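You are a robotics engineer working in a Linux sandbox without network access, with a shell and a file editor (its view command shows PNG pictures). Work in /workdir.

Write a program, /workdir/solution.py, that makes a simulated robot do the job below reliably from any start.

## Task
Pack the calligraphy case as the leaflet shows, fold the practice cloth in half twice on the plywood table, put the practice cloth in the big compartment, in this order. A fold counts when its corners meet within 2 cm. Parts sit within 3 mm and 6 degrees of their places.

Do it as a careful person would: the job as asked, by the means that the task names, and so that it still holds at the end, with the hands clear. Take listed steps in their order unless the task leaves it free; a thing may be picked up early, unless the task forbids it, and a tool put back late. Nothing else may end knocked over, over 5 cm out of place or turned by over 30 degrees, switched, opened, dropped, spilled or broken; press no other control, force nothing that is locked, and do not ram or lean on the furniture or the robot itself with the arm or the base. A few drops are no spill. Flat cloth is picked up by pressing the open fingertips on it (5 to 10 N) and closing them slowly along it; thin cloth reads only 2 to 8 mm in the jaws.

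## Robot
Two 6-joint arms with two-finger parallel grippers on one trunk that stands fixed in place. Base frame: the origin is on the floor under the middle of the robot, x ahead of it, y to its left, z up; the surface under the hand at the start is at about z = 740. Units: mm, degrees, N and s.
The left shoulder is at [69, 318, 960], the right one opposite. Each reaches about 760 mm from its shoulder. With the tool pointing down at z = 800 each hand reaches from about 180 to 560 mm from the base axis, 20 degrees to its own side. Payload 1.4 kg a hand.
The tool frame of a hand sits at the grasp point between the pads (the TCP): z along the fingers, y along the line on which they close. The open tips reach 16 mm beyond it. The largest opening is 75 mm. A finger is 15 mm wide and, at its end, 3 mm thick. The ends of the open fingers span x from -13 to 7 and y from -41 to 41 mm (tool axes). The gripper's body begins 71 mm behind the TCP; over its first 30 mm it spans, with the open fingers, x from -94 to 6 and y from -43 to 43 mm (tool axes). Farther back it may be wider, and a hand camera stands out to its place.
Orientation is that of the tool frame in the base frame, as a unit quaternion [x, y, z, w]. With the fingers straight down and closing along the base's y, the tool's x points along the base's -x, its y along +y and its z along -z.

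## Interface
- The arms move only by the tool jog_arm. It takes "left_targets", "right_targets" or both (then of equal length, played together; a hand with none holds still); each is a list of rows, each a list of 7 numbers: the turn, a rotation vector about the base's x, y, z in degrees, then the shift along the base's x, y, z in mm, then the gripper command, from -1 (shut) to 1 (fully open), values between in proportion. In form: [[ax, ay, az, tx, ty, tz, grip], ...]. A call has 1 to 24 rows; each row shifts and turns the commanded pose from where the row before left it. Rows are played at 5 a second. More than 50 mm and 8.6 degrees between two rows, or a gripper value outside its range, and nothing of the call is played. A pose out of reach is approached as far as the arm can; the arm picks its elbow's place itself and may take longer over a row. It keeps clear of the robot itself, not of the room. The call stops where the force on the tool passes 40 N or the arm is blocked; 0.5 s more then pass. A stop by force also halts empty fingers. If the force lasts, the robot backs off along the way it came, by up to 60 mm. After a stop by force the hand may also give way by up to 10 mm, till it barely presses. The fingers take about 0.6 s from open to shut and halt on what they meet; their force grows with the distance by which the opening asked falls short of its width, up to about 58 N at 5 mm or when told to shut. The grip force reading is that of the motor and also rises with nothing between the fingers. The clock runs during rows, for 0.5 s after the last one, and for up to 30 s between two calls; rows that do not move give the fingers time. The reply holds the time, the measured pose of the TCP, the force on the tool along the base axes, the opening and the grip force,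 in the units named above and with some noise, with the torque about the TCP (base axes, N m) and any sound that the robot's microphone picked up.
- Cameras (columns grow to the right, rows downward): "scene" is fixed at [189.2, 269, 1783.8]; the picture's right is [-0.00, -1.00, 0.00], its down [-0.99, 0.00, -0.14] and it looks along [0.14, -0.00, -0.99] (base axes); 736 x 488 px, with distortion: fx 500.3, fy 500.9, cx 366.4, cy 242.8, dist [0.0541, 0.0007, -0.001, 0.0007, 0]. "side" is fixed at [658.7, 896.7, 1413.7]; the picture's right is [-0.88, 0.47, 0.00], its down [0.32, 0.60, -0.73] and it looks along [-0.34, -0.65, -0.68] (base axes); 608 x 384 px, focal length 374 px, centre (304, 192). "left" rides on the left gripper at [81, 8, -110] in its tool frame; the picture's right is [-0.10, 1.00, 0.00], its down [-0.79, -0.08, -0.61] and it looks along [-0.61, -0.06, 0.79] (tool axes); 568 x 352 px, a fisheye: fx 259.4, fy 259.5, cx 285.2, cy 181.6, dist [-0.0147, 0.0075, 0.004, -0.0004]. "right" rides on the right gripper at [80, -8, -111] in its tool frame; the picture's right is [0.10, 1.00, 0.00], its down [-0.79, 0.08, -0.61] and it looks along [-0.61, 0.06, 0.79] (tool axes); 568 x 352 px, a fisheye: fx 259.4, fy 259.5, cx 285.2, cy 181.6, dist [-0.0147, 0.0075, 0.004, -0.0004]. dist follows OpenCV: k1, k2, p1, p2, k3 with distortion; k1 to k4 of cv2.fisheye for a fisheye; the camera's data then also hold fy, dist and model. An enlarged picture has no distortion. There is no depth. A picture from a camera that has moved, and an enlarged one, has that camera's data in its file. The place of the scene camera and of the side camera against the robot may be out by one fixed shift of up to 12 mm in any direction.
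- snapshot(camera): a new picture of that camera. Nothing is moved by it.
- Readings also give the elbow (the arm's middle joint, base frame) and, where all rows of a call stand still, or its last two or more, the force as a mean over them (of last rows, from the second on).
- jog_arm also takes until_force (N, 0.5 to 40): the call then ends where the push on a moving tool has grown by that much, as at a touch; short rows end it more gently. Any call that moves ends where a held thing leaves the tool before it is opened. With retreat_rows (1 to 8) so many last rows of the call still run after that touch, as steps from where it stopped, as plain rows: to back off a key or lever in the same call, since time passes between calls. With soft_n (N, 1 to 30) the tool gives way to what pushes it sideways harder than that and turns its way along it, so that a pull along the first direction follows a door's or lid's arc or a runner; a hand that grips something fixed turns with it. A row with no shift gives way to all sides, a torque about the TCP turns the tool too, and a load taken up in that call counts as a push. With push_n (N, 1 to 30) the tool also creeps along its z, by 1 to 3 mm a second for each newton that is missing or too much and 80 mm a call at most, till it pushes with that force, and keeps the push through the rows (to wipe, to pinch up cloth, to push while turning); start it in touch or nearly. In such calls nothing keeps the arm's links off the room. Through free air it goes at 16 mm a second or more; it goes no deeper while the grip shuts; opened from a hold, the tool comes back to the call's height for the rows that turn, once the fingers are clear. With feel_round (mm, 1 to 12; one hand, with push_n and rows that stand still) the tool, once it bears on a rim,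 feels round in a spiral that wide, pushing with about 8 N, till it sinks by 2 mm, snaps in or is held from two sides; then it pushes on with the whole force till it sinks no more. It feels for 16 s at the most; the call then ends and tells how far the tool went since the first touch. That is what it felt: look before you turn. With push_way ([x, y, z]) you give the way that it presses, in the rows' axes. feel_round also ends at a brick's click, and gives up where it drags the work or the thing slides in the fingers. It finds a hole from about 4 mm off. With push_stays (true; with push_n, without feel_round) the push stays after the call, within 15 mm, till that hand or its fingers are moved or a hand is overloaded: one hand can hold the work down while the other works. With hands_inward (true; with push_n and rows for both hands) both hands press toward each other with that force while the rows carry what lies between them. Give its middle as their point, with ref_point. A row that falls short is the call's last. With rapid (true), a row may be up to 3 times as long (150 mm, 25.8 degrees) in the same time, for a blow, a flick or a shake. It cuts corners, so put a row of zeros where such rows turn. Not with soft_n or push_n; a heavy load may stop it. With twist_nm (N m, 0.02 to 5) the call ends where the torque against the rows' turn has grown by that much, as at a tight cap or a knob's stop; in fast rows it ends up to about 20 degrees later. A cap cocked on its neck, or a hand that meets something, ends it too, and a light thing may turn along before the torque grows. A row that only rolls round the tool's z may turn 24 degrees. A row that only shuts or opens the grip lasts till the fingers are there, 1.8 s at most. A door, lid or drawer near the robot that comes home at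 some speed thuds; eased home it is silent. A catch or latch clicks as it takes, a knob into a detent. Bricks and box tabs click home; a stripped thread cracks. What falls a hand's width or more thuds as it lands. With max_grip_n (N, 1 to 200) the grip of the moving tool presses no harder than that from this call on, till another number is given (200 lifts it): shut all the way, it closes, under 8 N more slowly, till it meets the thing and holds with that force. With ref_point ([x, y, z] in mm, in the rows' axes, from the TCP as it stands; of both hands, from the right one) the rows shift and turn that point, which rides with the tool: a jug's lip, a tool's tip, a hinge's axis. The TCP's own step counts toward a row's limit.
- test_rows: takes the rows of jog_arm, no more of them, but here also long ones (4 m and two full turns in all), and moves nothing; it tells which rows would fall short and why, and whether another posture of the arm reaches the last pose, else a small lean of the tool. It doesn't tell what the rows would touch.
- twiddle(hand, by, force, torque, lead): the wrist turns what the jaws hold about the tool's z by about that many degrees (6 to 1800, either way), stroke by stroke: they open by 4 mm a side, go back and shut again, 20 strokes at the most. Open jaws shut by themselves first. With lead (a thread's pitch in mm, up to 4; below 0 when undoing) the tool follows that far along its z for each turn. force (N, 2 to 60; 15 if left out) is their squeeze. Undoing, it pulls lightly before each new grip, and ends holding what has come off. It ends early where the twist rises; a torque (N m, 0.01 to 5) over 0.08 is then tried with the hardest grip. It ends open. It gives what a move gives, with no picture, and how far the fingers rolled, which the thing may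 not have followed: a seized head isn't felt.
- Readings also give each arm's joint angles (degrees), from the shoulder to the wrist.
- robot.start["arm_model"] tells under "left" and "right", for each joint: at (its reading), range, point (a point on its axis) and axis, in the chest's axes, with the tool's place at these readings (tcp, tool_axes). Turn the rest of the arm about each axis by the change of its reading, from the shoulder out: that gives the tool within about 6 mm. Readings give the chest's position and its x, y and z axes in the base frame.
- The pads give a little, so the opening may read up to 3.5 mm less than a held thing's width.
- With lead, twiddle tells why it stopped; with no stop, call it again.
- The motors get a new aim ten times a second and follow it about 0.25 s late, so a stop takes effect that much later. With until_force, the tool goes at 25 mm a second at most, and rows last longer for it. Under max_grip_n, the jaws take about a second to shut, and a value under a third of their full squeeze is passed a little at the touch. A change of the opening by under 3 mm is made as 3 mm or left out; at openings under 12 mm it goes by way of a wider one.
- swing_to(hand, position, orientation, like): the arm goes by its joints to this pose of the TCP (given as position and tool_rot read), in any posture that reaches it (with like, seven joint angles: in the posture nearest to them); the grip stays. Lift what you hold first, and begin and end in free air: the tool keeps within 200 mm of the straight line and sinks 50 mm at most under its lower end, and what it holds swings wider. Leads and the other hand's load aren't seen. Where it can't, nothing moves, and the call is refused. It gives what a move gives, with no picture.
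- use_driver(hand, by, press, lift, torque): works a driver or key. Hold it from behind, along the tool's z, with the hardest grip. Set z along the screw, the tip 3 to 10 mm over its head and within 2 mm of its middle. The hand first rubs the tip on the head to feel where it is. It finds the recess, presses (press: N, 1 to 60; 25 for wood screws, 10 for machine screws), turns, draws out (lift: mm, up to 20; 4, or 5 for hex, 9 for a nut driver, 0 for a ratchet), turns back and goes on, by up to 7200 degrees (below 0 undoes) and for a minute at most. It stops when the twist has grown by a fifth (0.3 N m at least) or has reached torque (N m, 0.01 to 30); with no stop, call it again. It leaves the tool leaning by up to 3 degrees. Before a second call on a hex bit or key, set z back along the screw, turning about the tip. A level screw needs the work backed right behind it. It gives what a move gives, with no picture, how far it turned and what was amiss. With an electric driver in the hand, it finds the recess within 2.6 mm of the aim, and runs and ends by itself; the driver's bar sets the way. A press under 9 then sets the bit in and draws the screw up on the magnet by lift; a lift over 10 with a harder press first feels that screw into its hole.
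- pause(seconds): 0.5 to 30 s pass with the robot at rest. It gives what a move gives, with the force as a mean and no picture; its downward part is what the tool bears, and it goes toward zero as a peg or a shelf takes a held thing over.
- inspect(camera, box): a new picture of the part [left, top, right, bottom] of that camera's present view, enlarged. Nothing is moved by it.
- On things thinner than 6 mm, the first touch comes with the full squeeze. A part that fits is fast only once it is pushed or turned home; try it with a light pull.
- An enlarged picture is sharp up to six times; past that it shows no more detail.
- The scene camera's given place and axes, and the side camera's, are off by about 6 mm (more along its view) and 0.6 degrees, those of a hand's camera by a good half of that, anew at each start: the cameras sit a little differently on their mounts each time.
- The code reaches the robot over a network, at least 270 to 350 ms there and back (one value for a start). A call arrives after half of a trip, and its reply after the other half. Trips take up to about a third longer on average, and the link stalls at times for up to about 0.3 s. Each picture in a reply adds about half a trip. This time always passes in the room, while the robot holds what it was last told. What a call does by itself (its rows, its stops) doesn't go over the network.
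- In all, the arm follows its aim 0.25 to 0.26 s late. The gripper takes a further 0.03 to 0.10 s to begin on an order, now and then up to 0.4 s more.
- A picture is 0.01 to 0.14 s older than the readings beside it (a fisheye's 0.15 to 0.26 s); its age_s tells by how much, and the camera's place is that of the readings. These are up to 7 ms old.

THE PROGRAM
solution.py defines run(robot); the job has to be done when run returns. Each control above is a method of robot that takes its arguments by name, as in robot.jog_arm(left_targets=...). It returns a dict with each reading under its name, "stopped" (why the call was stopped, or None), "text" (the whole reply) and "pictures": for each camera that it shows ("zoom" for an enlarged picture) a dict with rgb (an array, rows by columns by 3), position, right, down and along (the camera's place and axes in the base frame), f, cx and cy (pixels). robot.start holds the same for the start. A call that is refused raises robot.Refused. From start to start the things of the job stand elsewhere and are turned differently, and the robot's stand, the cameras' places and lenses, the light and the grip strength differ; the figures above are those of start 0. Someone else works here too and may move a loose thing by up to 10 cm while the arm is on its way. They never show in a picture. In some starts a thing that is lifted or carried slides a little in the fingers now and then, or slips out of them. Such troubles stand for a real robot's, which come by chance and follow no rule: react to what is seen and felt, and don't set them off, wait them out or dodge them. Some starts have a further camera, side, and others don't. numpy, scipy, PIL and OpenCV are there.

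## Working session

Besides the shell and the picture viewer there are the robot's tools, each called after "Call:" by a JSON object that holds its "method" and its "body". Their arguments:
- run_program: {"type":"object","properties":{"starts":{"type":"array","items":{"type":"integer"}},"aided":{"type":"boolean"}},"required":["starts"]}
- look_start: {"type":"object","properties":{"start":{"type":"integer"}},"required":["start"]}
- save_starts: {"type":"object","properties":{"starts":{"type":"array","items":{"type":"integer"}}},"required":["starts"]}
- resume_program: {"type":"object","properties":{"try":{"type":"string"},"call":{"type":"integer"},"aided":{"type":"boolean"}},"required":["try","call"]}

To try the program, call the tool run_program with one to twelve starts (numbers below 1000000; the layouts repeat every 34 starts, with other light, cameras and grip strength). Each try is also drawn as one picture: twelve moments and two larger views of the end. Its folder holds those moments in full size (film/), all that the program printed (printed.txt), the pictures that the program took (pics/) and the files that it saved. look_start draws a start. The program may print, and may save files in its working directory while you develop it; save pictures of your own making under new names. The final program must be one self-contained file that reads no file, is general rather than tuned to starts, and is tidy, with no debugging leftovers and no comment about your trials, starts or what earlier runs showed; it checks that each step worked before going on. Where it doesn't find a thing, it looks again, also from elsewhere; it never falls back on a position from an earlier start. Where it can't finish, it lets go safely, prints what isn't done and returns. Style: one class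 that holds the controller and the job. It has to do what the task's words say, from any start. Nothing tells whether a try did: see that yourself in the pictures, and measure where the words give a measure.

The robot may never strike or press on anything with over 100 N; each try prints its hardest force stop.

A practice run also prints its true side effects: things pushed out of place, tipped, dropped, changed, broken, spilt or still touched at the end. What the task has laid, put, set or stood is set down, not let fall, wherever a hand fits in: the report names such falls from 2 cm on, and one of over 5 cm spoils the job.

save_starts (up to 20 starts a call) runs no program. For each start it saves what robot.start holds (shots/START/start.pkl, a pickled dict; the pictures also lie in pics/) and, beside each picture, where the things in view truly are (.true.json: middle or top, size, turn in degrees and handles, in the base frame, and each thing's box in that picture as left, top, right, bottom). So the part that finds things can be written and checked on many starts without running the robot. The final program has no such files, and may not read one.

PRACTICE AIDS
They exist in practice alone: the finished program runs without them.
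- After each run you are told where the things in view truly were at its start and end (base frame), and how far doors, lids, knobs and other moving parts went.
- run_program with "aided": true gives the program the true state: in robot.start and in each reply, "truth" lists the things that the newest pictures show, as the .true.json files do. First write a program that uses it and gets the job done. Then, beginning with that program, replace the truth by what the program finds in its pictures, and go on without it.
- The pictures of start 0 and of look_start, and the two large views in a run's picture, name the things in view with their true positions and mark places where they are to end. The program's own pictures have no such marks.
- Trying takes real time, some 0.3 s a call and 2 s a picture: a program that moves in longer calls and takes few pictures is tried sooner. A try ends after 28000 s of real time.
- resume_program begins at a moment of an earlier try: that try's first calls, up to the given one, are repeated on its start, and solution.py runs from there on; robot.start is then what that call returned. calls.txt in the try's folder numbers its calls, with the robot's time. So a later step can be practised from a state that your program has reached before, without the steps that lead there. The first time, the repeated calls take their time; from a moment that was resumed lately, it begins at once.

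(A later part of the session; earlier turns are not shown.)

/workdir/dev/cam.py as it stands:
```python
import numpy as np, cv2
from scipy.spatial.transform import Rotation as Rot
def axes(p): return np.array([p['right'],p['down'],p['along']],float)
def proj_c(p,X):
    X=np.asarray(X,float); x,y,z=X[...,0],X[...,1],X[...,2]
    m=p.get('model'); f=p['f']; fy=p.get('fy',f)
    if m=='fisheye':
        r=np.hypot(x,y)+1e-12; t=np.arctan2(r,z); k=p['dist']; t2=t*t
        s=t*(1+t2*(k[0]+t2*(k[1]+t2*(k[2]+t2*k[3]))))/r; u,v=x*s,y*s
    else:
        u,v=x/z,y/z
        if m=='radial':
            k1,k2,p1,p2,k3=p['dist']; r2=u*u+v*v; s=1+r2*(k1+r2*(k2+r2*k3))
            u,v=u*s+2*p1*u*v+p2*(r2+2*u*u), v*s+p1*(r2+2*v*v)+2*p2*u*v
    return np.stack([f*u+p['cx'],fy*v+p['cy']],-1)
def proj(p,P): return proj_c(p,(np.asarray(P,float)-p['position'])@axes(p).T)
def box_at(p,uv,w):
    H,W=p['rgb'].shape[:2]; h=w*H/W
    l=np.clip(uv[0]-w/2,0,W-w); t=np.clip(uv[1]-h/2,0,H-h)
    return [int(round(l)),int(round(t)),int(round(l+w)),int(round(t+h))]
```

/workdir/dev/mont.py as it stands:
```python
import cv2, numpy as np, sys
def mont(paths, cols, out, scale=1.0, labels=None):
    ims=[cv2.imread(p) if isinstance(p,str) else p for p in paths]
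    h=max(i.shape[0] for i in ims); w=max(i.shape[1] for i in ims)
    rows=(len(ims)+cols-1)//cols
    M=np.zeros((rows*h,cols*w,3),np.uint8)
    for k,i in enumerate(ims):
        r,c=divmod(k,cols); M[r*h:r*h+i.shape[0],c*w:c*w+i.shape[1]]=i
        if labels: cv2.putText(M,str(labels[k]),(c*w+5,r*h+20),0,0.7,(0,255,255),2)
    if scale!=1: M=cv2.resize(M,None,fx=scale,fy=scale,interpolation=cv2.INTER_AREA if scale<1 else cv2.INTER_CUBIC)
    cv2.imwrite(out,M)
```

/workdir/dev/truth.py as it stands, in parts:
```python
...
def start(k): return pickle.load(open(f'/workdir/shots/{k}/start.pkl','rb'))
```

Call:
{"method": "run_program", "body": {"starts": [15,31], "aided": true}}

```text
start 15: the program ran to its end; ended at 18 s after 26 calls; force stops 0; side effects: none; picture: runs/005_start15/film.png
truly, at the start (base frame, mm): beige writing brush middle [413.0, 578.0, 764.0], turned -90.0 degrees; brass paperweight middle [363.0, 654.0, 757.0], turned 5.0 degrees; brown writing brush middle [413.0, 538.0, 764.0], turned -90.0 degrees; brass paperweight middle [400.0, 647.0, 758.0], turned -1.0 degrees; ink stone middle [283.0, 415.0, 760.0], turned 43.0 degrees; black ink bottle middle [259.0, 604.0, 782.0], turned -31.0 degrees; stone seal middle [620.0, 612.0, 750.0], turned 29.0 degrees; seal paste pot middle [554.0, 386.0, 756.0], turned 71.0 degrees; ink stone cover middle [408.0, 455.0, 757.0], turned -90.0 degrees; paste pot cover middle [509.0, 467.0, 763.0], turned 70.0 degrees; practice cloth middle [414.0, 219.0, 741.0], its own corners [[240.0, 364.0, 741.0], [237.0, 90.0, 741.0], [580.0, 82.0, 741.0], [583.0, 355.0, 741.0]], 100% lying open; plywood table top [598.0, 205.0, 740.0], turned 90.0 degrees; big compartment top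 [398.0, -45.0, 744.0], turned -90.0 degrees; calligraphy parts board middle [413.0, 525.0, 750.0], turned -90.0 degrees; calligraphy case middle [398.0, -140.0, 753.0], turned -90.0 degrees
truly, at the end (base frame, mm): beige writing brush middle [413.0, 578.0, 764.0], turned -90.0 degrees; brass paperweight middle [363.0, 654.0, 757.0], turned 5.0 degrees; brown writing brush middle [413.0, 538.0, 764.0], turned -90.0 degrees; brass paperweight middle [400.0, 647.0, 758.0], turned -1.0 degrees; ink stone middle [283.0, 415.0, 760.0], turned 43.0 degrees; black ink bottle middle [259.0, 604.0, 782.0], turned -31.0 degrees; stone seal middle [620.0, 612.0, 750.0], turned 29.0 degrees; seal paste pot middle [554.0, 386.0, 756.0], turned 71.0 degrees; ink stone cover middle [408.0, 455.0, 757.0], turned -90.0 degrees; paste pot cover middle [509.0, 467.0, 763.0], turned 70.0 degrees; practice cloth middle [414.0, 219.0, 741.0], its own corners [[240.0, 364.0, 741.0], [237.0, 90.0, 741.0], [580.0, 82.0, 741.0], [583.0, 355.0, 741.0]], 100% lying open; plywood table top [598.0, 205.0, 740.0], turned 90.0 degrees; big compartment top [398.0, -45.0, 744.0], turned -90.0 degrees; letter rail middle [371.0, -552.0, 759.0], turned -90.0 degrees
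24 21.18440842628479

start 31: the program ran to its end; ended at 15 s after 26 calls; force stops 0; side effects: none; picture: runs/005_start31/film.png
truly, at the start (base frame, mm): beige writing brush middle [463.0, 578.0, 764.0], turned -90.0 degrees; brass paperweight middle [453.0, 642.0, 758.0], turned 39.0 degrees; brown writing brush middle [463.0, 538.0, 764.0], turned -90.0 degrees; brass paperweight middle [345.0, 668.0, 749.0], turned 84.0 degrees; ink stone middle [289.0, 487.0, 758.0], turned 0.0 degrees; black ink bottle middle [551.0, 694.0, 756.0], turned -2.0 degrees; stone seal middle [495.0, 407.0, 777.0], turned 136.0 degrees; seal paste pot middle [633.0, 602.0, 759.0], turned -9.0 degrees; ink stone cover middle [618.0, 428.0, 757.0], turned 1.0 degrees; paste pot cover middle [598.0, 517.0, 763.0], turned -90.0 degrees; practice cloth middle [464.0, 219.0, 741.0], its own corners [[290.0, 363.0, 741.0], [288.0, 91.0, 741.0], [630.0, 83.0, 741.0], [630.0, 354.0, 749.0]], 100% lying open; plywood table top [648.0, 205.0, 740.0], turned 90.0 degrees; big compartment top [448.0, -45.0, 744.0], turned -90.0 degrees; calligraphy case middle [448.0, -140.0, 753.0], turned -90.0 degrees; calligraphy parts board middle [463.0, 525.0, 750.0], turned -90.0 degrees
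truly, at the end (base frame, mm): beige writing brush middle [463.0, 578.0, 764.0], turned -90.0 degrees; brass paperweight middle [453.0, 642.0, 758.0], turned 39.0 degrees; brown writing brush middle [463.0, 538.0, 764.0], turned -90.0 degrees; brass paperweight middle [345.0, 668.0, 749.0], turned 84.0 degrees; ink stone middle [289.0, 487.0, 758.0], turned 0.0 degrees; black ink bottle middle [551.0, 694.0, 756.0], turned -2.0 degrees; stone seal middle [495.0, 407.0, 777.0], turned 136.0 degrees; seal paste pot middle [633.0, 602.0, 759.0], turned -9.0 degrees; ink stone cover middle [618.0, 428.0, 757.0], turned 1.0 degrees; paste pot cover middle [598.0, 517.0, 763.0], turned -90.0 degrees; practice cloth middle [464.0, 219.0, 741.0], its own corners [[290.0, 363.0, 741.0], [288.0, 91.0, 741.0], [630.0, 83.0, 741.0], [630.0, 354.0, 749.0]], 100% lying open; plywood table top [648.0, 205.0, 740.0], turned 90.0 degrees; big compartment top [448.0, -45.0, 744.0], turned -90.0 degrees
24 18.308358669281006
```

```bash
cd /workdir; python3 -c "
import sys,pickle; sys.path.insert(0,'dev')
from mont import *
ims=[]
for s in [15,31]:
    d=pickle.load(open(f'runs/005_start{s}/survey.pkl','rb'))
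    print([(c,n) for c,n,p,t in d])
    for c,n,p,t in d:
        if n in ('full','calligraphy case','practice cloth','calligraphy parts board'): continue
        im=p['rgb'][:,:,::-1]; H,W=im.shape[:2]
        ims.append(im[H//2-150:H//2+150,W//2-150:W//2+150])
mont(ims,5,'view/a.png')
"
```

```text
[('scene', 'full'), ('scene', 'beige writing brush'), ('scene', 'brass paperweight'), ('scene', 'brown writing brush'), ('scene', 'brass paperweight'), ('scene', 'ink stone'), ('scene', 'black ink bottle'), ('scene', 'stone seal'), ('scene', 'seal paste pot'), ('scene', 'ink stone cover'), ('scene', 'paste pot cover'), ('scene', 'practice cloth'), ('side', 'full'), ('side', 'beige writing brush'), ('side', 'brass paperweight'), ('side', 'brown writing brush'), ('side', 'brass paperweight'), ('side', 'ink stone'), ('side', 'black ink bottle'), ('side', 'stone seal'), ('side', 'seal paste pot'), ('side', 'ink stone cover'), ('side', 'paste pot cover'), ('side', 'practice cloth')]
[('scene', 'full'), ('scene', 'beige writing brush'), ('scene', 'brass paperweight'), ('scene', 'brown writing brush'), ('scene', 'brass paperweight'), ('scene', 'ink stone'), ('scene', 'black ink bottle'), ('scene', 'stone seal'), ('scene', 'seal paste pot'), ('scene', 'ink stone cover'), ('scene', 'paste pot cover'), ('scene', 'practice cloth'), ('side', 'full'), ('side', 'beige writing brush'), ('side', 'brass paperweight'), ('side', 'brown writing brush'), ('side', 'brass paperweight'), ('side', 'ink stone'), ('side', 'black ink bottle'), ('side', 'stone seal'), ('side', 'seal paste pot'), ('side', 'ink stone cover'), ('side', 'paste pot cover'), ('side', 'practice cloth')]
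```

View /workdir/view/a.png

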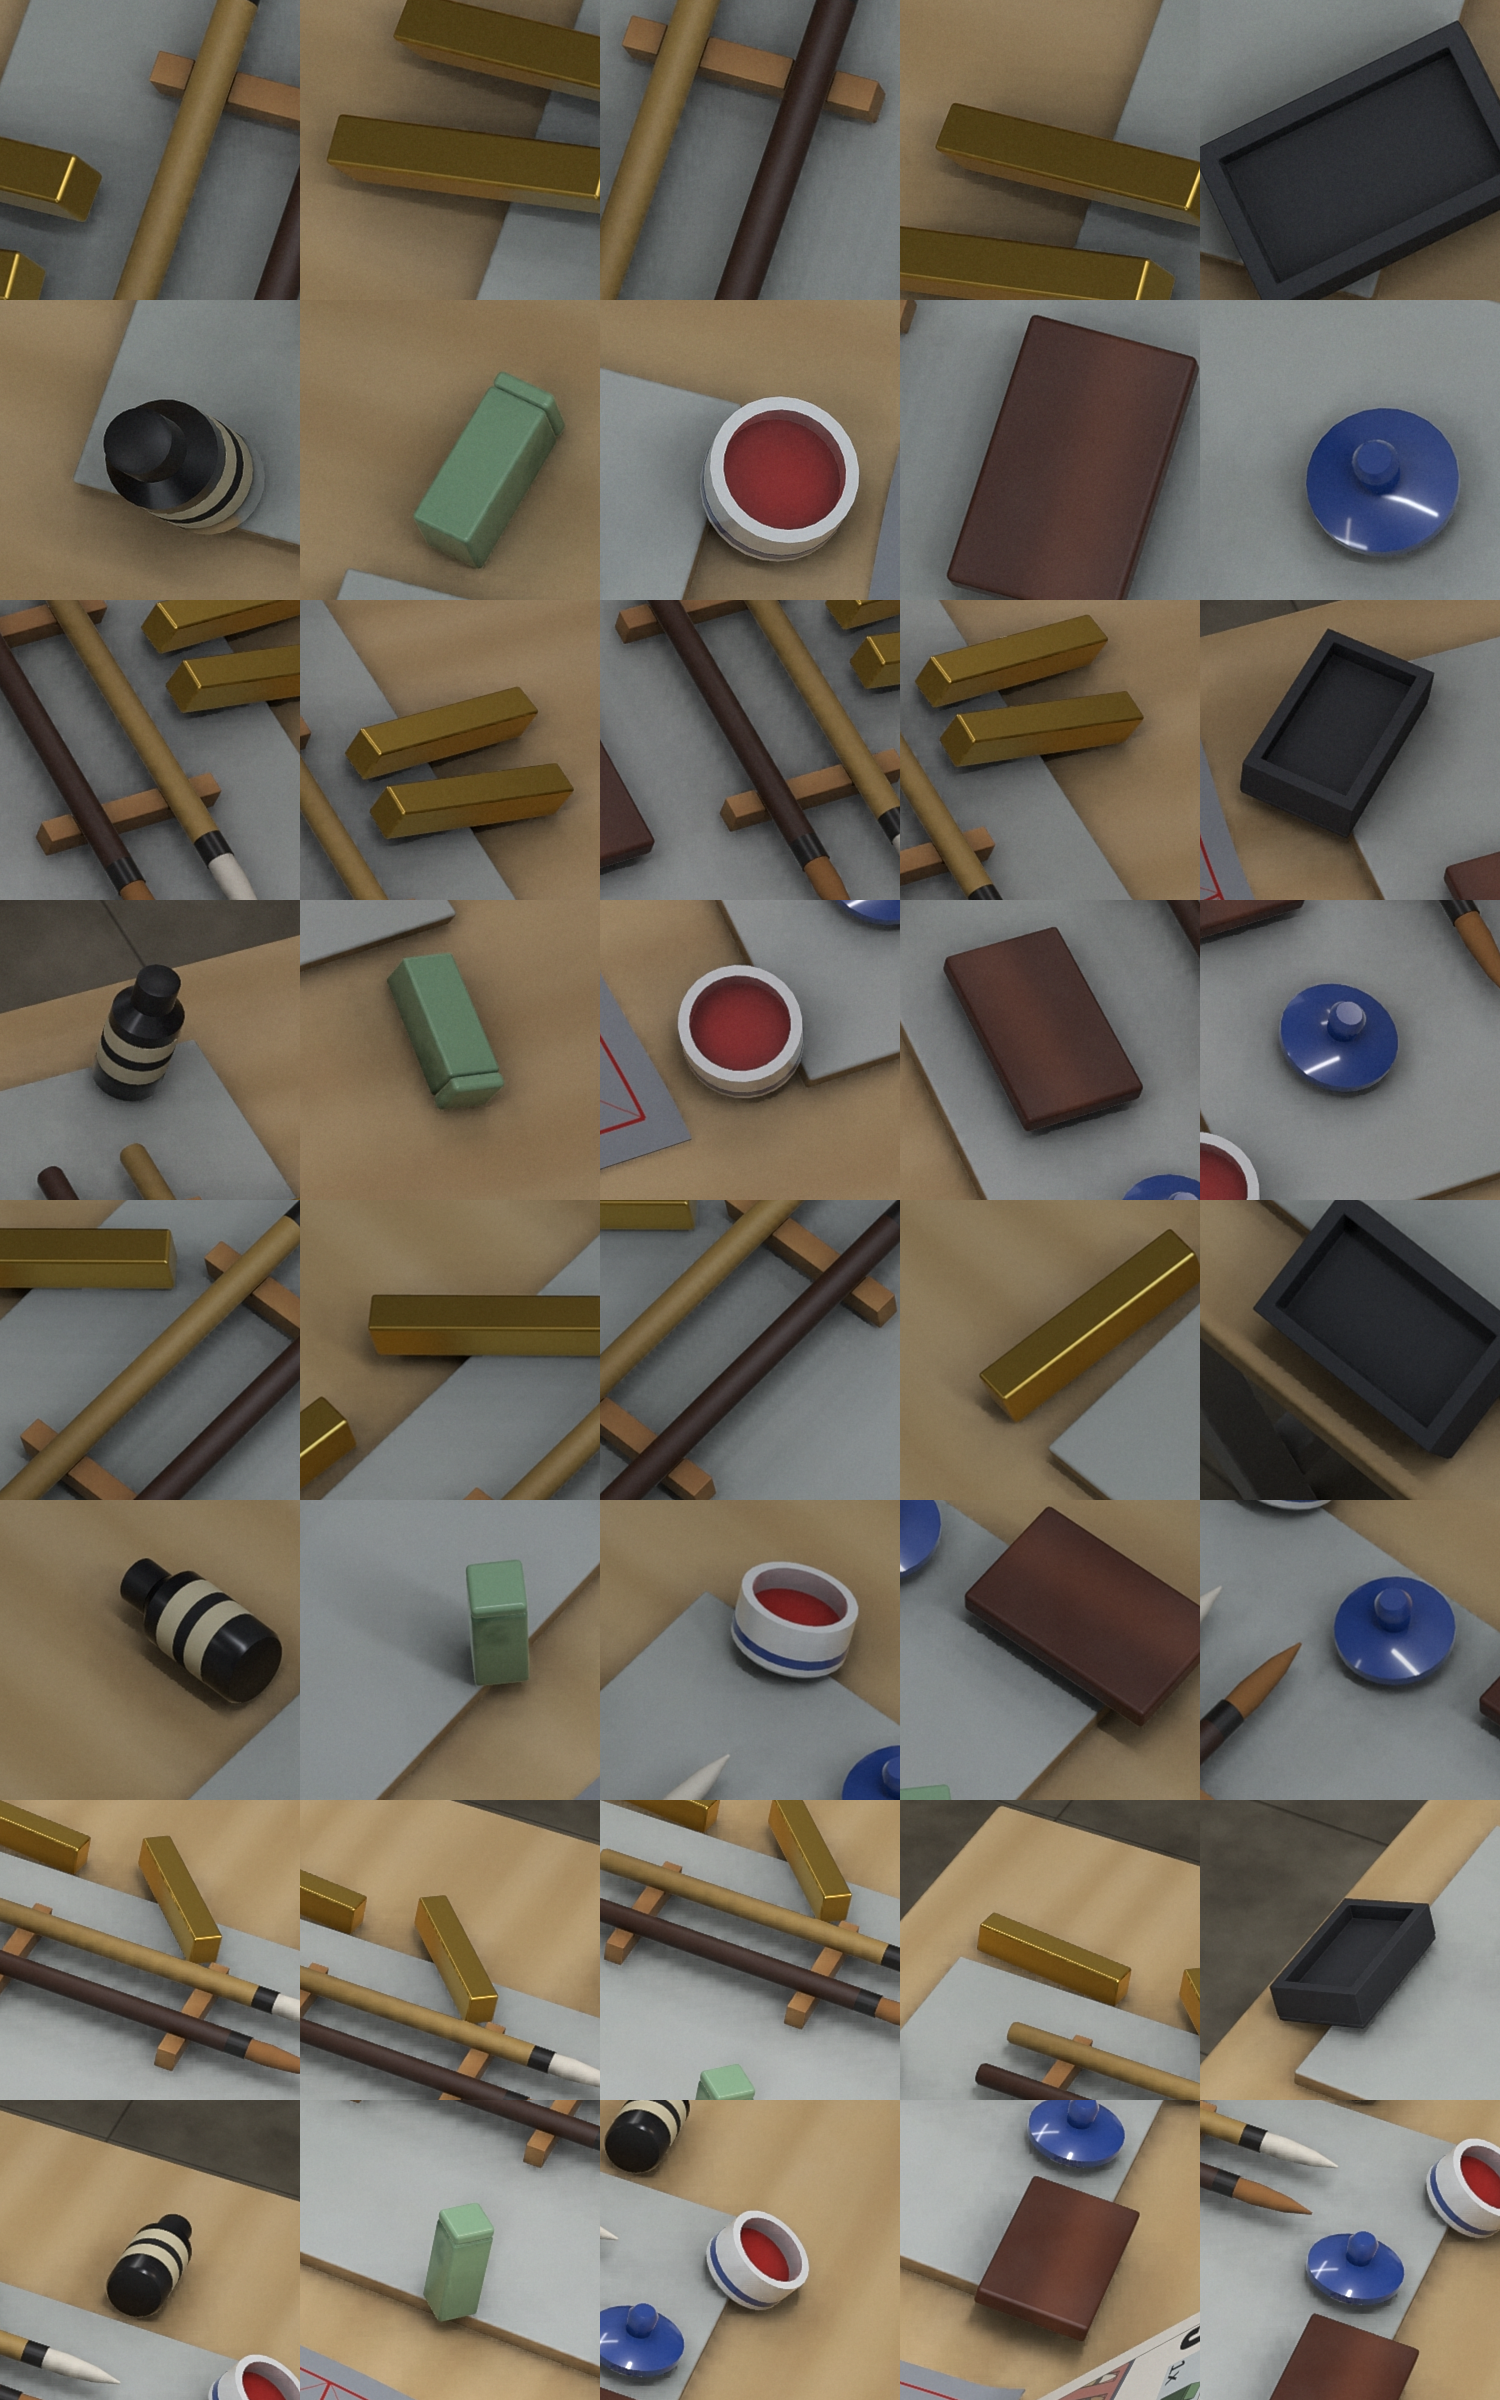

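```bash
cd /workdir; cat > dev/kin.py <<'E'
import numpy as np
from scipy.spatial.transform import Rotation as Rot
SIDE={'left':1,'right':-1}
def rx(a): c,s=np.cos(np.radians(a)),np.sin(np.radians(a)); return np.array([[1,0,0],[0,c,-s],[0,s,c]])
def ry(a): c,s=np.cos(np.radians(a)),np.sin(np.radians(a)); return np.array([[c,0,s],[0,1,0],[-s,0,c]])
def rz(a): c,s=np.cos(np.radians(a)),np.sin(np.radians(a)); return np.array([[c,-s,0],[s,c,0],[0,0,1]])
def pose(R=np.eye(3),p=(0,0,0)):
    T=np.eye(4);T[:3,:3]=R;T[:3,3]=p;return T
def inv(T): return pose(T[:3,:3].T,-T[:3,:3].T@T[:3,3])
def apply(T,P): return np.asarray(P,float)@T[:3,:3].T+T[:3,3]
def rotvec(R): return np.degrees(Rot.from_matrix(R).as_rotvec())
def rotm(v): return Rot.from_rotvec(np.radians(v)).as_matrix()
DOWN=np.diag([-1.,1,-1])
# internal angles: azimuth, shoulder, elbow, wrist pitch, wrist yaw, roll
def from_reading(hand,q):
    s=SIDE[hand]; return np.array([-s*q[0],q[1],q[3]-90,q[4]-90,s*(q[5]-90),s*q[6]])
def chain(hand,t):
    T=pose(rz(t[0]),(60,300*SIDE[hand],960)); out=[T]
    for R,p in ((ry(t[1]),(20,0,0)),(ry(t[2]),(0,0,264)),(ry(t[3]),(245,0,60)),(rx(t[4]),(0,0,-74)),(rz(t[5]),(0,0,0)),(DOWN,(-44,0,-166.3))):
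        T=T@pose(R,p); out.append(T)
    return out
def fk(hand,t): return chain(hand,t)[-1]
L1,L2,A2=264.,np.hypot(245,60),np.degrees(np.arctan2(60,245))
LO=np.array([-140,-88,-76,-178,-88,-118.]);HI=np.array([140,118,85,-2,88,118.])
def ik(hand,T):
    W=apply(T,(-44,0,-166.3))-(60,300*SIDE[hand],960)
    az=np.degrees(np.arctan2(W[1],W[0]))
    M=rz(-az)@T[:3,:3]@DOWN
    t5=np.degrees(np.arcsin(np.clip(-M[1,2],-1,1))); pitch=np.degrees(np.arctan2(M[0,2],M[2,2])); t6=np.degrees(np.arctan2(M[1,0],M[1,1]))
    r=np.hypot(W[0],W[1])-20+74*np.sin(np.radians(pitch)); z=W[2]+74*np.cos(np.radians(pitch))
    d=np.hypot(r,z)
    if d>L1+L2-0.01 or d<60: return None
    t2=90-np.degrees(np.arctan2(z,r)+np.arccos((L1*L1+d*d-L2*L2)/(2*L1*d)))
    t3=90+A2-np.degrees(np.arccos((L1*L1+L2*L2-d*d)/(2*L1*L2)))
    return np.array([az,t2,t3,pitch-t2-t3,t5,t6])
def ok(t,m=2): return t is not None and (t>=LO+m).all() and (t<=HI-m).all()
def read(r,hand): return pose(Rot.from_quat(r[hand+'_tool_rot']).as_matrix(),r[hand+'_position'])
def tool(p,yaw=0,tilt=0,lean=0): return pose(rz(yaw)@ry(-tilt)@rx(lean)@DOWN,p)
def rows_between(poses,grip):
    return [[*rotvec(b[:3,:3]@a[:3,:3].T),*(b[:3,3]-a[:3,3]),grip] for a,b in zip(poses,poses[1:])]
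def line(A,B,step=40,turn=7.5,n=1):
    v=rotvec(B[:3,:3]@A[:3,:3].T); d=B[:3,3]-A[:3,3]
    n=max(n,int(np.ceil(max(np.linalg.norm(d)/step,np.linalg.norm(v)/turn))))
    return [pose(rotm(v*k/n)@A[:3,:3],A[:3,3]+d*k/n) for k in range(n+1)]
def jline(hand,A,B,step=40,turn=7.5):
    a,b=ik(hand,A),ik(hand,B)
    for n in range(1,200):
        P=[fk(hand,a+(b-a)*k/n) for k in range(n+1)]; R=np.array(rows_between(P,0))
        if np.linalg.norm(R[:,:3],axis=1).max()<=turn and np.linalg.norm(R[:,3:6],axis=1).max()<=step: return P
E
cat > solution.py <<'E'
import numpy as np, cv2, pickle, os, time, sys
sys.path.insert(0,'/workdir/dev')
from cam import *
from kin import *
def run(robot):
    t0=time.time(); log=open('log.txt','w'); np.set_printoptions(precision=2,suppress=True,linewidth=200)
    s=robot.start
    T={x['name']:x for x in s['truth']}
    bc=np.array(T['big compartment']['top']); cc=bc+[0,-95,9]
    cmd={h:read(s,h) for h in SIDE}; out=[]
    def go(h,B,joint=True,grip=1):
        P=jline(h,cmd[h],B) if joint else line(cmd[h],B)
        rows=[list(map(float,x)) for x in rows_between(P,grip)]
        for i in range(0,len(rows),24): r=robot.jog_arm(**{h+'_targets':rows[i:i+24]})
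        cmd[h]=B; M=read(r,h)
        print(h,'err',M[:3,3]-B[:3,3],rotvec(M[:3,:3]@B[:3,:3].T),'dq',from_reading(h,r[h+'_joint angles'])-ik(h,B),'F',r[h+'_contact_force'],r['stopped'],r['time_s'],file=log)
        return r
    go('right',fk('right',[-70,10,0,-12,0,0])); go('left',fk('left',[80,10,0,-12,0,0]))
    p=robot.snapshot(camera='scene')['pictures']['scene']; H,W=p['rgb'].shape[:2]
    out.append(('scene',p))
    for c,w in [(cc+[dx,dy,0],W/6) for dx in(-65,65) for dy in (-110,0,110)]+[(cc,W/3),(cc+[15,665,0],W/3),(cc+[15,360,0],W/3)]:
        out.append(('zoom',robot.inspect(camera='scene',box=box_at(p,proj(p,c),w))['pictures']['zoom']))
    rng=np.random.default_rng(int(cc[0]+cc[1]))
    for h in ['right','left']:
        n=0
        while n<(40 if h=='right' else 24):
            c=cc+[rng.uniform(-130,110),rng.uniform(-160,120) if h=='right' else rng.uniform(60,300),rng.uniform(55,160)]
            az=np.degrees(np.arctan2(c[1]-300*SIDE[h],c[0]-60))
            B=tool(c,az+rng.uniform(-100,100),rng.uniform(-20,25),rng.uniform(-8,8))
            if not ok(ik(h,B),5): continue
            P=jline(h,cmd[h],B)
            if min(x[2,3] for x in P)<800: continue
            n+=1; r=go(h,B)
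            z=robot.snapshot(camera=h); out.append((h,z['pictures'][h],r,B))
            if n==1:
                print(z.keys(),file=log)
                out.append((h+'zoom',robot.inspect(camera=h,box=[184,76,384,200])['pictures']['zoom'],r,B))
                out.append((h+'zoom',robot.inspect(camera=h,box=[0,0,200,124])['pictures']['zoom'],r,B))
            if n in(5,10):
                print('small',file=log)
                for d in [(0,0,0),(0,0,0),(1,0,0),(1,0,0),(1,0,0),(1,0,0),(-1,0,0),(-1,0,0),(-2,0,0),(0,2,0),(0,2,0),(0,2,0),(0,-2,0),(0,-2,0),(0,-2,0),(0,0,2),(0,0,2),(0,0,2),(0,0,-2),(0,0,-2),(0,0,-2)]:
                    B=B.copy();B[:3,3]+=d; print(d,end=' ',file=log); r=go(h,B,False)
        go(h,fk(h,[80*SIDE[h],10,0,-12,0,0]))
    print(len(out),time.time()-t0)
    pickle.dump((cc,out),open('cal.pkl','wb'))
E
python3 -c "
import sys; sys.path.insert(0,'dev')
from kin import *; from truth import *
for k in [0,5]:
  s=start(k)
  for h in SIDE:
    t=from_reading(h,s[h+'_joint angles']); T=read(s,h); print(t,ik(h,T).round(2),(fk(h,t)-T).round(2)[:3,3])
"
```

```text
[ 63.2  21.6  -6.6 -15.5   0.4 -62.3] [ 63.16  21.57  -6.63 -15.5    0.42 -62.25] [-0.25 -0.01 -0.29]
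[ 50.7  29.1 -17.6 -11.8   0.2 -49.6] [ 50.7   29.15 -17.58 -11.84   0.22 -49.55] [-0.02 -0.03  0.4 ]
[ 59.5   2.8  10.7 -13.6   0.3 -58.9] [ 59.47   2.76  10.74 -13.68   0.37 -58.9 ] [-0.02 -0.18 -0.01]
[ 52.5  33.1 -23.5  -9.7   0.5 -51.5] [ 52.51  33.25 -23.75  -9.49   0.57 -51.37] [ 0.2  -0.12 -0.18]
```

Call:
{"method": "run_program", "body": {"starts": [0,27], "aided": true}}

```text
start 0: the program ran to its end; ended at 369 s after 231 calls; force stops 0; side effects: none; picture: runs/006_start0/film.png
truly, at the start (base frame, mm): beige writing brush middle [413.0, 578.0, 764.0], turned -90.0 degrees; brass paperweight middle [363.0, 670.0, 748.0], turned 84.0 degrees; brown writing brush middle [413.0, 538.0, 764.0], turned -90.0 degrees; brass paperweight middle [473.0, 623.0, 758.0], turned -90.0 degrees; ink stone middle [256.0, 414.0, 760.0], turned 9.0 degrees; black ink bottle middle [486.0, 493.0, 782.0], turned -90.0 degrees; stone seal middle [459.0, 388.0, 768.0], turned 10.0 degrees; seal paste pot middle [567.0, 606.0, 760.0], turned 93.0 degrees; ink stone cover middle [408.0, 455.0, 757.0], turned -90.0 degrees; paste pot cover middle [551.0, 484.0, 763.0], turned -132.0 degrees; practice cloth middle [414.0, 219.0, 741.0], its own corners [[240.0, 364.0, 741.0], [237.0, 90.0, 741.0], [580.0, 82.0, 741.0], [583.0, 355.0, 741.0]], 100% lying open; plywood table top [598.0, 205.0, 740.0], turned 90.0 degrees; big compartment top [398.0, -45.0, 744.0], turned -90.0 degrees; calligraphy case middle [398.0, -140.0, 753.0], turned -90.0 degrees; calligraphy parts board middle [413.0, 525.0, 750.0], turned -90.0 degrees
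truly, at the end (base frame, mm): beige writing brush middle [413.0, 578.0, 764.0], turned -90.0 degrees; brass paperweight middle [363.0, 670.0, 748.0], turned 84.0 degrees; brown writing brush middle [413.0, 538.0, 764.0], turned -90.0 degrees; brass paperweight middle [473.0, 623.0, 758.0], turned -90.0 degrees; ink stone middle [256.0, 414.0, 760.0], turned 9.0 degrees; black ink bottle middle [486.0, 493.0, 782.0], turned -90.0 degrees; stone seal middle [459.0, 388.0, 768.0], turned 10.0 degrees; seal paste pot middle [567.0, 606.0, 760.0], turned 93.0 degrees; ink stone cover middle [408.0, 455.0, 757.0], turned -90.0 degrees; paste pot cover middle [551.0, 484.0, 763.0], turned -132.0 degrees; practice cloth middle [414.0, 219.0, 741.0], its own corners [[240.0, 364.0, 741.0], [237.0, 90.0, 741.0], [580.0, 82.0, 741.0], [583.0, 355.0, 741.0]], 100% lying open; plywood table top [598.0, 205.0, 740.0], turned 90.0 degrees; big compartment top [398.0, -45.0, 744.0], turned -90.0 degrees; letter rail middle [371.0, -552.0, 759.0], turned -90.0 degrees; red letter tile middle [438.0, -573.0, 780.0], turned -90.0 degrees; orange letter tile middle [438.0, -531.0, 780.0], turned -90.0 degrees
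78 286.7781345844269

start 27: the program ran to its end; ended at 374 s after 233 calls; force stops 0; side effects: none; picture: runs/006_start27/film.png
truly, at the start (base frame, mm): beige writing brush middle [413.0, 528.0, 764.0], turned -90.0 degrees; brass paperweight middle [301.0, 617.0, 754.0], turned 60.0 degrees; brown writing brush middle [413.0, 488.0, 764.0], turned -90.0 degrees; brass paperweight middle [427.0, 614.0, 749.0], turned -99.0 degrees; ink stone middle [269.0, 385.0, 760.0], turned 180.0 degrees; black ink bottle middle [514.0, 624.0, 773.0], turned 153.0 degrees; stone seal middle [322.0, 402.0, 777.0], turned -134.0 degrees; seal paste pot middle [546.0, 391.0, 760.0], turned -90.0 degrees; ink stone cover middle [398.0, 382.0, 757.0], turned 161.0 degrees; paste pot cover middle [548.0, 467.0, 763.0], turned -90.0 degrees; practice cloth middle [414.0, 169.0, 741.0], its own corners [[240.0, 314.0, 741.0], [237.0, 40.0, 741.0], [580.0, 32.0, 741.0], [583.0, 305.0, 741.0]], 100% lying open; plywood table top [598.0, 155.0, 740.0], turned 90.0 degrees; big compartment top [398.0, -95.0, 744.0], turned -90.0 degrees; calligraphy parts board middle [413.0, 475.0, 750.0], turned -90.0 degrees; calligraphy case middle [398.0, -190.0, 753.0], turned -90.0 degrees
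truly, at the end (base frame, mm): beige writing brush middle [413.0, 528.0, 764.0], turned -90.0 degrees; brass paperweight middle [301.0, 617.0, 754.0], turned 60.0 degrees; brown writing brush middle [413.0, 488.0, 764.0], turned -90.0 degrees; brass paperweight middle [427.0, 614.0, 749.0], turned -99.0 degrees; ink stone middle [269.0, 385.0, 760.0], turned 180.0 degrees; black ink bottle middle [514.0, 624.0, 773.0], turned 153.0 degrees; stone seal middle [322.0, 402.0, 777.0], turned -134.0 degrees; seal paste pot middle [546.0, 391.0, 760.0], turned -90.0 degrees; ink stone cover middle [398.0, 382.0, 757.0], turned 161.0 degrees; paste pot cover middle [548.0, 467.0, 763.0], turned -90.0 degrees; practice cloth middle [414.0, 169.0, 741.0], its own corners [[240.0, 314.0, 741.0], [237.0, 40.0, 741.0], [580.0, 32.0, 741.0], [583.0, 305.0, 741.0]], 100% lying open; plywood table top [598.0, 155.0, 740.0], turned 90.0 degrees; big compartment top [398.0, -95.0, 744.0], turned -90.0 degrees; letter rail middle [371.0, -602.0, 759.0], turned -90.0 degrees; calligraphy parts board middle [413.0, 475.0, 750.0], turned -90.0 degrees; orange letter tile middle [438.0, -581.0, 780.0], turned -90.0 degrees
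78 300.9640691280365
```

```bash
cd /workdir; sed -n '1,62p' runs/006_start0/log.txt | cut -c1-190; python3 -c "
import sys,pickle; sys.path.insert(0,'dev')
from mont import *
cc,d=pickle.load(open('runs/006_start0/cal.pkl','rb'))
L=[x for x in d if x[0].startswith('right')]
for x in L[:3]: print({k:v for k,v in x[1].items() if k!='rgb'})
mont([x[1]['rgb'][:,:,::-1] for x in L[:6]],2,'view/a.png')
"
```

```text
right err [-0.23 -1.75 -1.54] [ 0.62  0.86 -0.89] dq [ 0.1  1.1 -0.8  0.5 -0.6 -1. ] F [2.6, -5.6, 2.0] None 5.0
left err [-0.26  6.53 -2.14] [ 0.4   0.42 -2.01] dq [-0.3  1.1 -0.9 -0.5  0.4 -1.8] F [0.9, 6.0, 2.2] None 8.1
right err [-0.9   1.53  8.75] [ 0.85 -0.11  1.32] dq [-0.07 -0.82 -0.73  0.96  0.88  1.34] F [-0.3, -0.2, 1.7] None 18.3
dict_keys(['stopped', 'text', 'taken', 'truth', 'pictures'])
right err [-0.09  3.44  8.84] [ 0.7  -0.81 -1.75] dq [ 0.45 -0.91 -0.76  0.87  0.06 -2.21] F [-0.3, 0.3, 1.9] None 25.1
right err [-5.76  2.05  3.96] [0.17 0.49 2.02] dq [ 0.14 -1.19  0.96  0.54  0.57  1.77] F [-6.7, 0.3, 0.6] None 30.4
right err [-1.86 -4.74 -2.04] [-1.48  1.31 -2.14] dq [-0.44  0.96 -0.49  0.87 -0.85 -1.73] F [5.7, 0.4, -2.1] None 34.9
right err [-0.08  3.54  4.52] [ 1.18 -0.97  0.99] dq [ 0.28 -1.36  1.   -1.02  0.81  0.73] F [-10.2, -3.3, -1.4] None 38.6
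small
(0, 0, 0) right err [-0.68  3.14  4.62] [ 0.77 -0.58  0.62] dq [ 0.28 -1.06  0.6  -0.32  0.61  0.53] F [-9.2, -3.2, -1.7] None 40.2
(0, 0, 0) right err [-0.58  3.14  4.62] [ 0.9  -0.68  0.62] dq [ 0.28 -1.06  0.5  -0.32  0.61  0.43] F [-9.7, -2.4, -0.9] None 41.2
(1, 0, 0) right err [-1.48  3.04  4.62] [ 0.9  -0.68  0.62] dq [ 0.32 -1.32  0.96 -0.51  0.61  0.39] F [-9.4, -2.7, -1.2] None 42.3
(1, 0, 0) right err [-1.38  3.44  5.52] [ 0.9  -0.68  0.62] dq [ 0.35 -1.38  0.82 -0.41  0.61  0.45] F [-10.8, -3.1, -1.4] None 43.4
(1, 0, 0) right err [-1.18  3.74  5.12] [ 0.9  -0.68  0.62] dq [ 0.29 -1.25  0.78 -0.4   0.61  0.42] F [-10.5, -2.0, -2.4] None 44.5
(1, 0, 0) right err [-0.68  4.04  4.82] [ 0.9  -0.68  0.62] dq [ 0.33 -1.11  0.65 -0.5   0.61  0.38] F [-10.9, -2.7, -1.6] None 45.6
(-1, 0, 0) right err [0.22 3.94 5.02] [ 0.9  -0.68  0.62] dq [ 0.29 -0.85  0.18 -0.2   0.61  0.32] F [-7.3, -1.2, -1.4] None 46.6
(-1, 0, 0) right err [1.32 3.94 5.02] [ 0.9  -0.68  0.62] dq [ 0.25 -0.58 -0.38 -0.01  0.61  0.35] F [-3.5, -0.4, -0.4] None 47.7
(-2, 0, 0) right err [2.62 3.84 4.22] [ 0.76 -0.46  0.73] dq [ 0.18 -0.06 -1.1   0.38  0.61  0.43] F [2.8, 1.0, 2.0] None 48.9
(0, 2, 0) right err [1.02 1.94 3.22] [ 0.7  -0.13  0.6 ] dq [ 0.04 -0.23 -0.5   0.23  0.6   0.57] F [-1.2, 0.4, 1.2] None 50.0
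(0, 2, 0) right err [0.52 1.24 3.22] [ 0.7  -0.13  0.48] dq [-0.   -0.4  -0.2   0.09  0.58  0.51] F [-3.2, -0.8, 0.9] None 51.1
(0, 2, 0) right err [ 0.22 -0.26  3.22] [ 0.7  -0.14  0.37] dq [-0.24 -0.57  0.2  -0.06  0.57  0.55] F [-5.6, -2.4, -0.1] None 52.1
(0, -2, 0) right err [0.52 1.24 3.22] [ 0.7  -0.14  0.26] dq [-0.   -0.4  -0.2   0.09  0.58  0.31] F [-2.7, -0.9, 0.0] None 53.2
(0, -2, 0) right err [0.82 2.34 2.92] [ 0.72 -0.26  0.15] dq [ 0.04 -0.23 -0.5   0.23  0.6   0.07] F [-0.5, -0.5, 0.7] None 54.3
(0, -2, 0) right err [1.12 3.64 3.02] [ 0.72 -0.26  0.15] dq [ 0.18 -0.06 -0.8   0.38  0.61 -0.07] F [3.9, 2.4, 1.3] None 55.4
(0, 0, 2) right err [0.72 3.44 1.12] [ 0.7  -0.15  0.03] dq [ 0.18  0.   -0.45  0.07  0.61 -0.07] F [-0.2, 1.1, 0.2] None 56.5
(0, 0, 2) right err [ 0.62  3.34 -0.78] [ 0.7  -0.15  0.03] dq [ 0.18  0.07 -0.1  -0.34  0.61 -0.07] F [-0.9, 0.9, -0.9] None 57.6
(0, 0, 2) right err [-0.78  2.84 -2.28] [0.53 0.17 0.02] dq [ 0.18  0.12  0.25 -0.36  0.61 -0.07] F [-6.0, -1.2, -2.8] None 58.7
(0, 0, -2) right err [-0.68  2.94 -0.18] [0.53 0.17 0.02] dq [ 0.18  0.07 -0.1   0.06  0.61 -0.07] F [-1.3, 0.7, -0.2] None 59.8
(0, 0, -2) right err [-0.48  2.94  1.62] [0.53 0.17 0.02] dq [ 0.18  0.   -0.45  0.47  0.61 -0.07] F [0.4, -0.7, 0.2] None 60.8
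(0, 0, -2) right err [-0.38  3.04  3.62] [0.66 0.08 0.13] dq [ 0.18 -0.06 -0.8   0.78  0.61 -0.07] F [1.3, 0.4, 0.8] None 61.9
right err [ 0.31 -5.94 -4.8 ] [-2.22  0.9  -2.13] dq [-0.36  1.39 -0.63  0.92 -0.71 -1.93] F [5.7, 4.7, -0.7] None 66.0
right err [-8.15 -2.18  3.14] [-0.3   0.75  2.33] dq [ 0.27 -1.21  1.07  1.24  0.86  1.88] F [-6.1, -4.6, 0.9] None 69.3
right err [2.03 1.77 6.22] [ 0.68 -1.09  1.8 ] dq [ 0.07 -1.19  0.52 -0.88  0.79  1.76] F [-9.2, -2.2, -1.4] None 73.7
right err [-6.78 -2.21 -3.84] [ 0.18  2.28 -0.32] dq [-0.48  1.   -0.16  1.26  0.48  0.12] F [4.7, 0.1, -1.4] None 76.0
right err [-0.18 -2.55 -1.71] [-0.63  0.77 -2.18] dq [-0.22  0.96 -0.8   1.03 -0.86 -1.81] F [5.7, 1.5, 0.6] None 79.0
small
(0, 0, 0) right err [ 0.42 -3.05 -1.71] [-0.93  0.73 -1.05] dq [-0.22  0.86 -0.7   0.83 -0.76 -0.71] F [5.8, 1.1, -0.3] None 80.7
(0, 0, 0) right err [ 0.32 -3.05 -1.71] [-0.93  0.73 -1.05] dq [-0.22  0.86 -0.7   0.83 -0.76 -0.71] F [4.9, 1.0, 0.2] None 81.8
(1, 0, 0) right err [-0.78 -3.15 -1.81] [-0.93  0.73 -1.05] dq [-0.15  0.66 -0.39  0.81 -0.78 -0.68] F [3.2, 0.7, 0.6] None 82.8
(1, 0, 0) right err [-1.78 -2.95 -1.91] [-0.93  0.73 -1.05] dq [-0.08  0.57 -0.17  0.8  -0.8  -0.74] F [2.0, 0.0, -0.3] None 83.9
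(1, 0, 0) right err [-2.68 -3.15 -1.91] [-0.93  0.73 -1.05] dq [-0.01  0.37  0.04  0.78 -0.82 -0.71] F [0.7, 0.7, -1.3] None 85.0
(1, 0, 0) right err [-3.58 -3.35 -2.01] [-0.95  0.74 -0.94] dq [-0.05  0.18  0.26  0.76 -0.74 -0.67] F [-0.7, 0.6, -0.1] None 86.1
(-1, 0, 0) right err [-2.58 -2.95 -1.91] [-0.97  0.72 -0.8 ] dq [-0.01  0.37  0.04  0.78 -0.82 -0.61] F [0.8, -0.3, -0.3] None 87.2
(-1, 0, 0) right err [-1.58 -2.95 -1.81] [-0.97  0.72 -0.8 ] dq [-0.08  0.47 -0.27  0.8  -0.8  -0.54] F [2.1, 0.8, 0.1] None 88.3
(-2, 0, 0) right err [ 0.42 -2.75 -1.61] [-0.84  0.64 -0.78] dq [-0.12  0.86 -0.6   0.83 -0.76 -0.41] F [4.9, 2.4, 2.0] None 89.3
(0, 2, 0) right err [-0.08 -3.35 -1.71] [-0.87  0.64 -0.56] dq [-0.27  0.69 -0.42  0.68 -0.64 -0.17] F [3.9, -0.3, -0.4] None 90.4
(0, 2, 0) right err [-0.88 -2.95 -1.71] [-0.82  0.66 -0.18] dq [-0.12  0.53 -0.24  0.73 -0.53  0.16] F [2.5, 0.9, -0.6] None 91.5
(0, 2, 0) right err [-1.28 -3.85 -1.81] [-0.86  0.66  0.04] dq [-0.27  0.36 -0.05  0.58 -0.42  0.39] F [1.9, -0.7, 1.0] None 92.6
(0, -2, 0) right err [-1.18 -2.15 -1.71] [-0.86  0.66  0.04] dq [-0.02  0.53 -0.24  0.63 -0.53  0.16] F [1.6, 0.5, -1.3] None 93.7
(0, -2, 0) right err [-0.88 -0.65 -1.71] [-0.84  0.66 -0.07] dq [ 0.23  0.69 -0.42  0.68 -0.64 -0.17] F [2.8, 0.6, 0.6] None 94.8
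(0, -2, 0) right err [-0.78  0.25 -1.51] [-0.82  0.66 -0.18] dq [ 0.38  0.86 -0.6   0.73 -0.76 -0.41] F [3.6, 2.7, 0.7] None 95.8
(0, 0, 2) right err [-0.78  0.15 -3.51] [-0.82  0.66 -0.18] dq [ 0.38  1.02 -0.29  0.36 -0.66 -0.41] F [3.0, 2.4, -0.8] None 96.9
(0, 0, 2) right err [-0.78  0.15 -5.31] [-0.82  0.66 -0.18] dq [ 0.38  1.08  0.02 -0.11 -0.66 -0.41] F [3.0, 1.5, -1.7] None 98.0
(0, 0, 2) right err [-0.68  0.15 -6.21] [-0.8   0.55 -0.18] dq [ 0.38  1.03  0.33 -0.58 -0.66 -0.41] F [1.1, 0.9, -3.1] None 99.1
(0, 0, -2) right err [-0.68  0.25 -4.21] [-0.8   0.55 -0.18] dq [ 0.38  0.88  0.02 -0.11 -0.66 -0.41] F [2.4, 2.5, -1.2] None 100.1
(0, 0, -2) right err [-0.68  0.15 -2.41] [-0.78  0.55 -0.29] dq [ 0.38  0.72 -0.29  0.36 -0.66 -0.41] F [2.3, 2.7, -0.3] None 101.2
(0, 0, -2) right err [-0.68  0.15 -0.51] [-0.78  0.55 -0.29] dq [ 0.38  0.56 -0.6   0.73 -0.66 -0.41] F [3.8, 3.3, 0.9] None 102.3
right err [-2.29  0.17  2.31] [ 1.48  0.15 -1.2 ] dq [-0.2  -1.08  0.53 -0.33  1.09 -0.96] F [-3.3, -6.6, -1.1] None 106.0
right err [-3.38 -3.91 -5.08] [-1.88  1.6   1.03] dq [ 0.22  1.27 -0.53  1.23 -1.32  1.07] F [6.9, 0.0, -1.3] None 109.4
right err [-2.66  1.04  2.21] [ 1.36  0.37 -1.26] dq [-0.15 -0.98  0.66 -0.45  1.12 -1.17] F [-3.2, -5.8, 0.4] None 113.1
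right err [ 1.75 -2.49  3.41] [-0.48 -0.96  1.65] dq [ 0.1  -0.96  0.57 -0.65 -0.7   1.57] F [-6.9, -1.5, -0.3] None 118.0
right err [6.73 3.03 6.59] [ 1.26 -1.61  1.47] dq [-0.04 -1.07 -0.49 -0.48 -0.33  1.49] F [-2.9, -1.5, 3.1] None 120.7
{'position': array([267.7, -16.2, 997.7]), 'right': array([0.4993, 0.8589, 0.1145]), 'down': array([ 0.5932, -0.4352,  0.6773]), 'along': array([ 0.6315, -0.2702, -0.7267]), 'f': 259.4, 'cx': 285.2, 'cy': 181.6, 'fy': 259.5, 'dist': array([-0.0147,  0.0075,  0.004 , -0.0004]), 'model': 'fisheye', 'age_s': 0.227}
{'position': array([267.8, -16.2, 997.6]), 'right': array([0.4999, 0.8586, 0.1143]), 'down': array([ 0.5929, -0.4353,  0.6775]), 'along': array([ 0.6314, -0.2709, -0.7266]), 'f': 654.9, 'cx': 287.6, 'cy': 409.4, 'age_s': 0.233}
{'position': array([267.8, -16.2, 997.5]), 'right': array([0.4999, 0.8586, 0.1141]), 'down': array([ 0.593 , -0.4353,  0.6774]), 'along': array([ 0.6313, -0.271 , -0.7266]), 'f': 297.5, 'cx': 637.7, 'cy': 637.7, 'age_s': 0.226}
```

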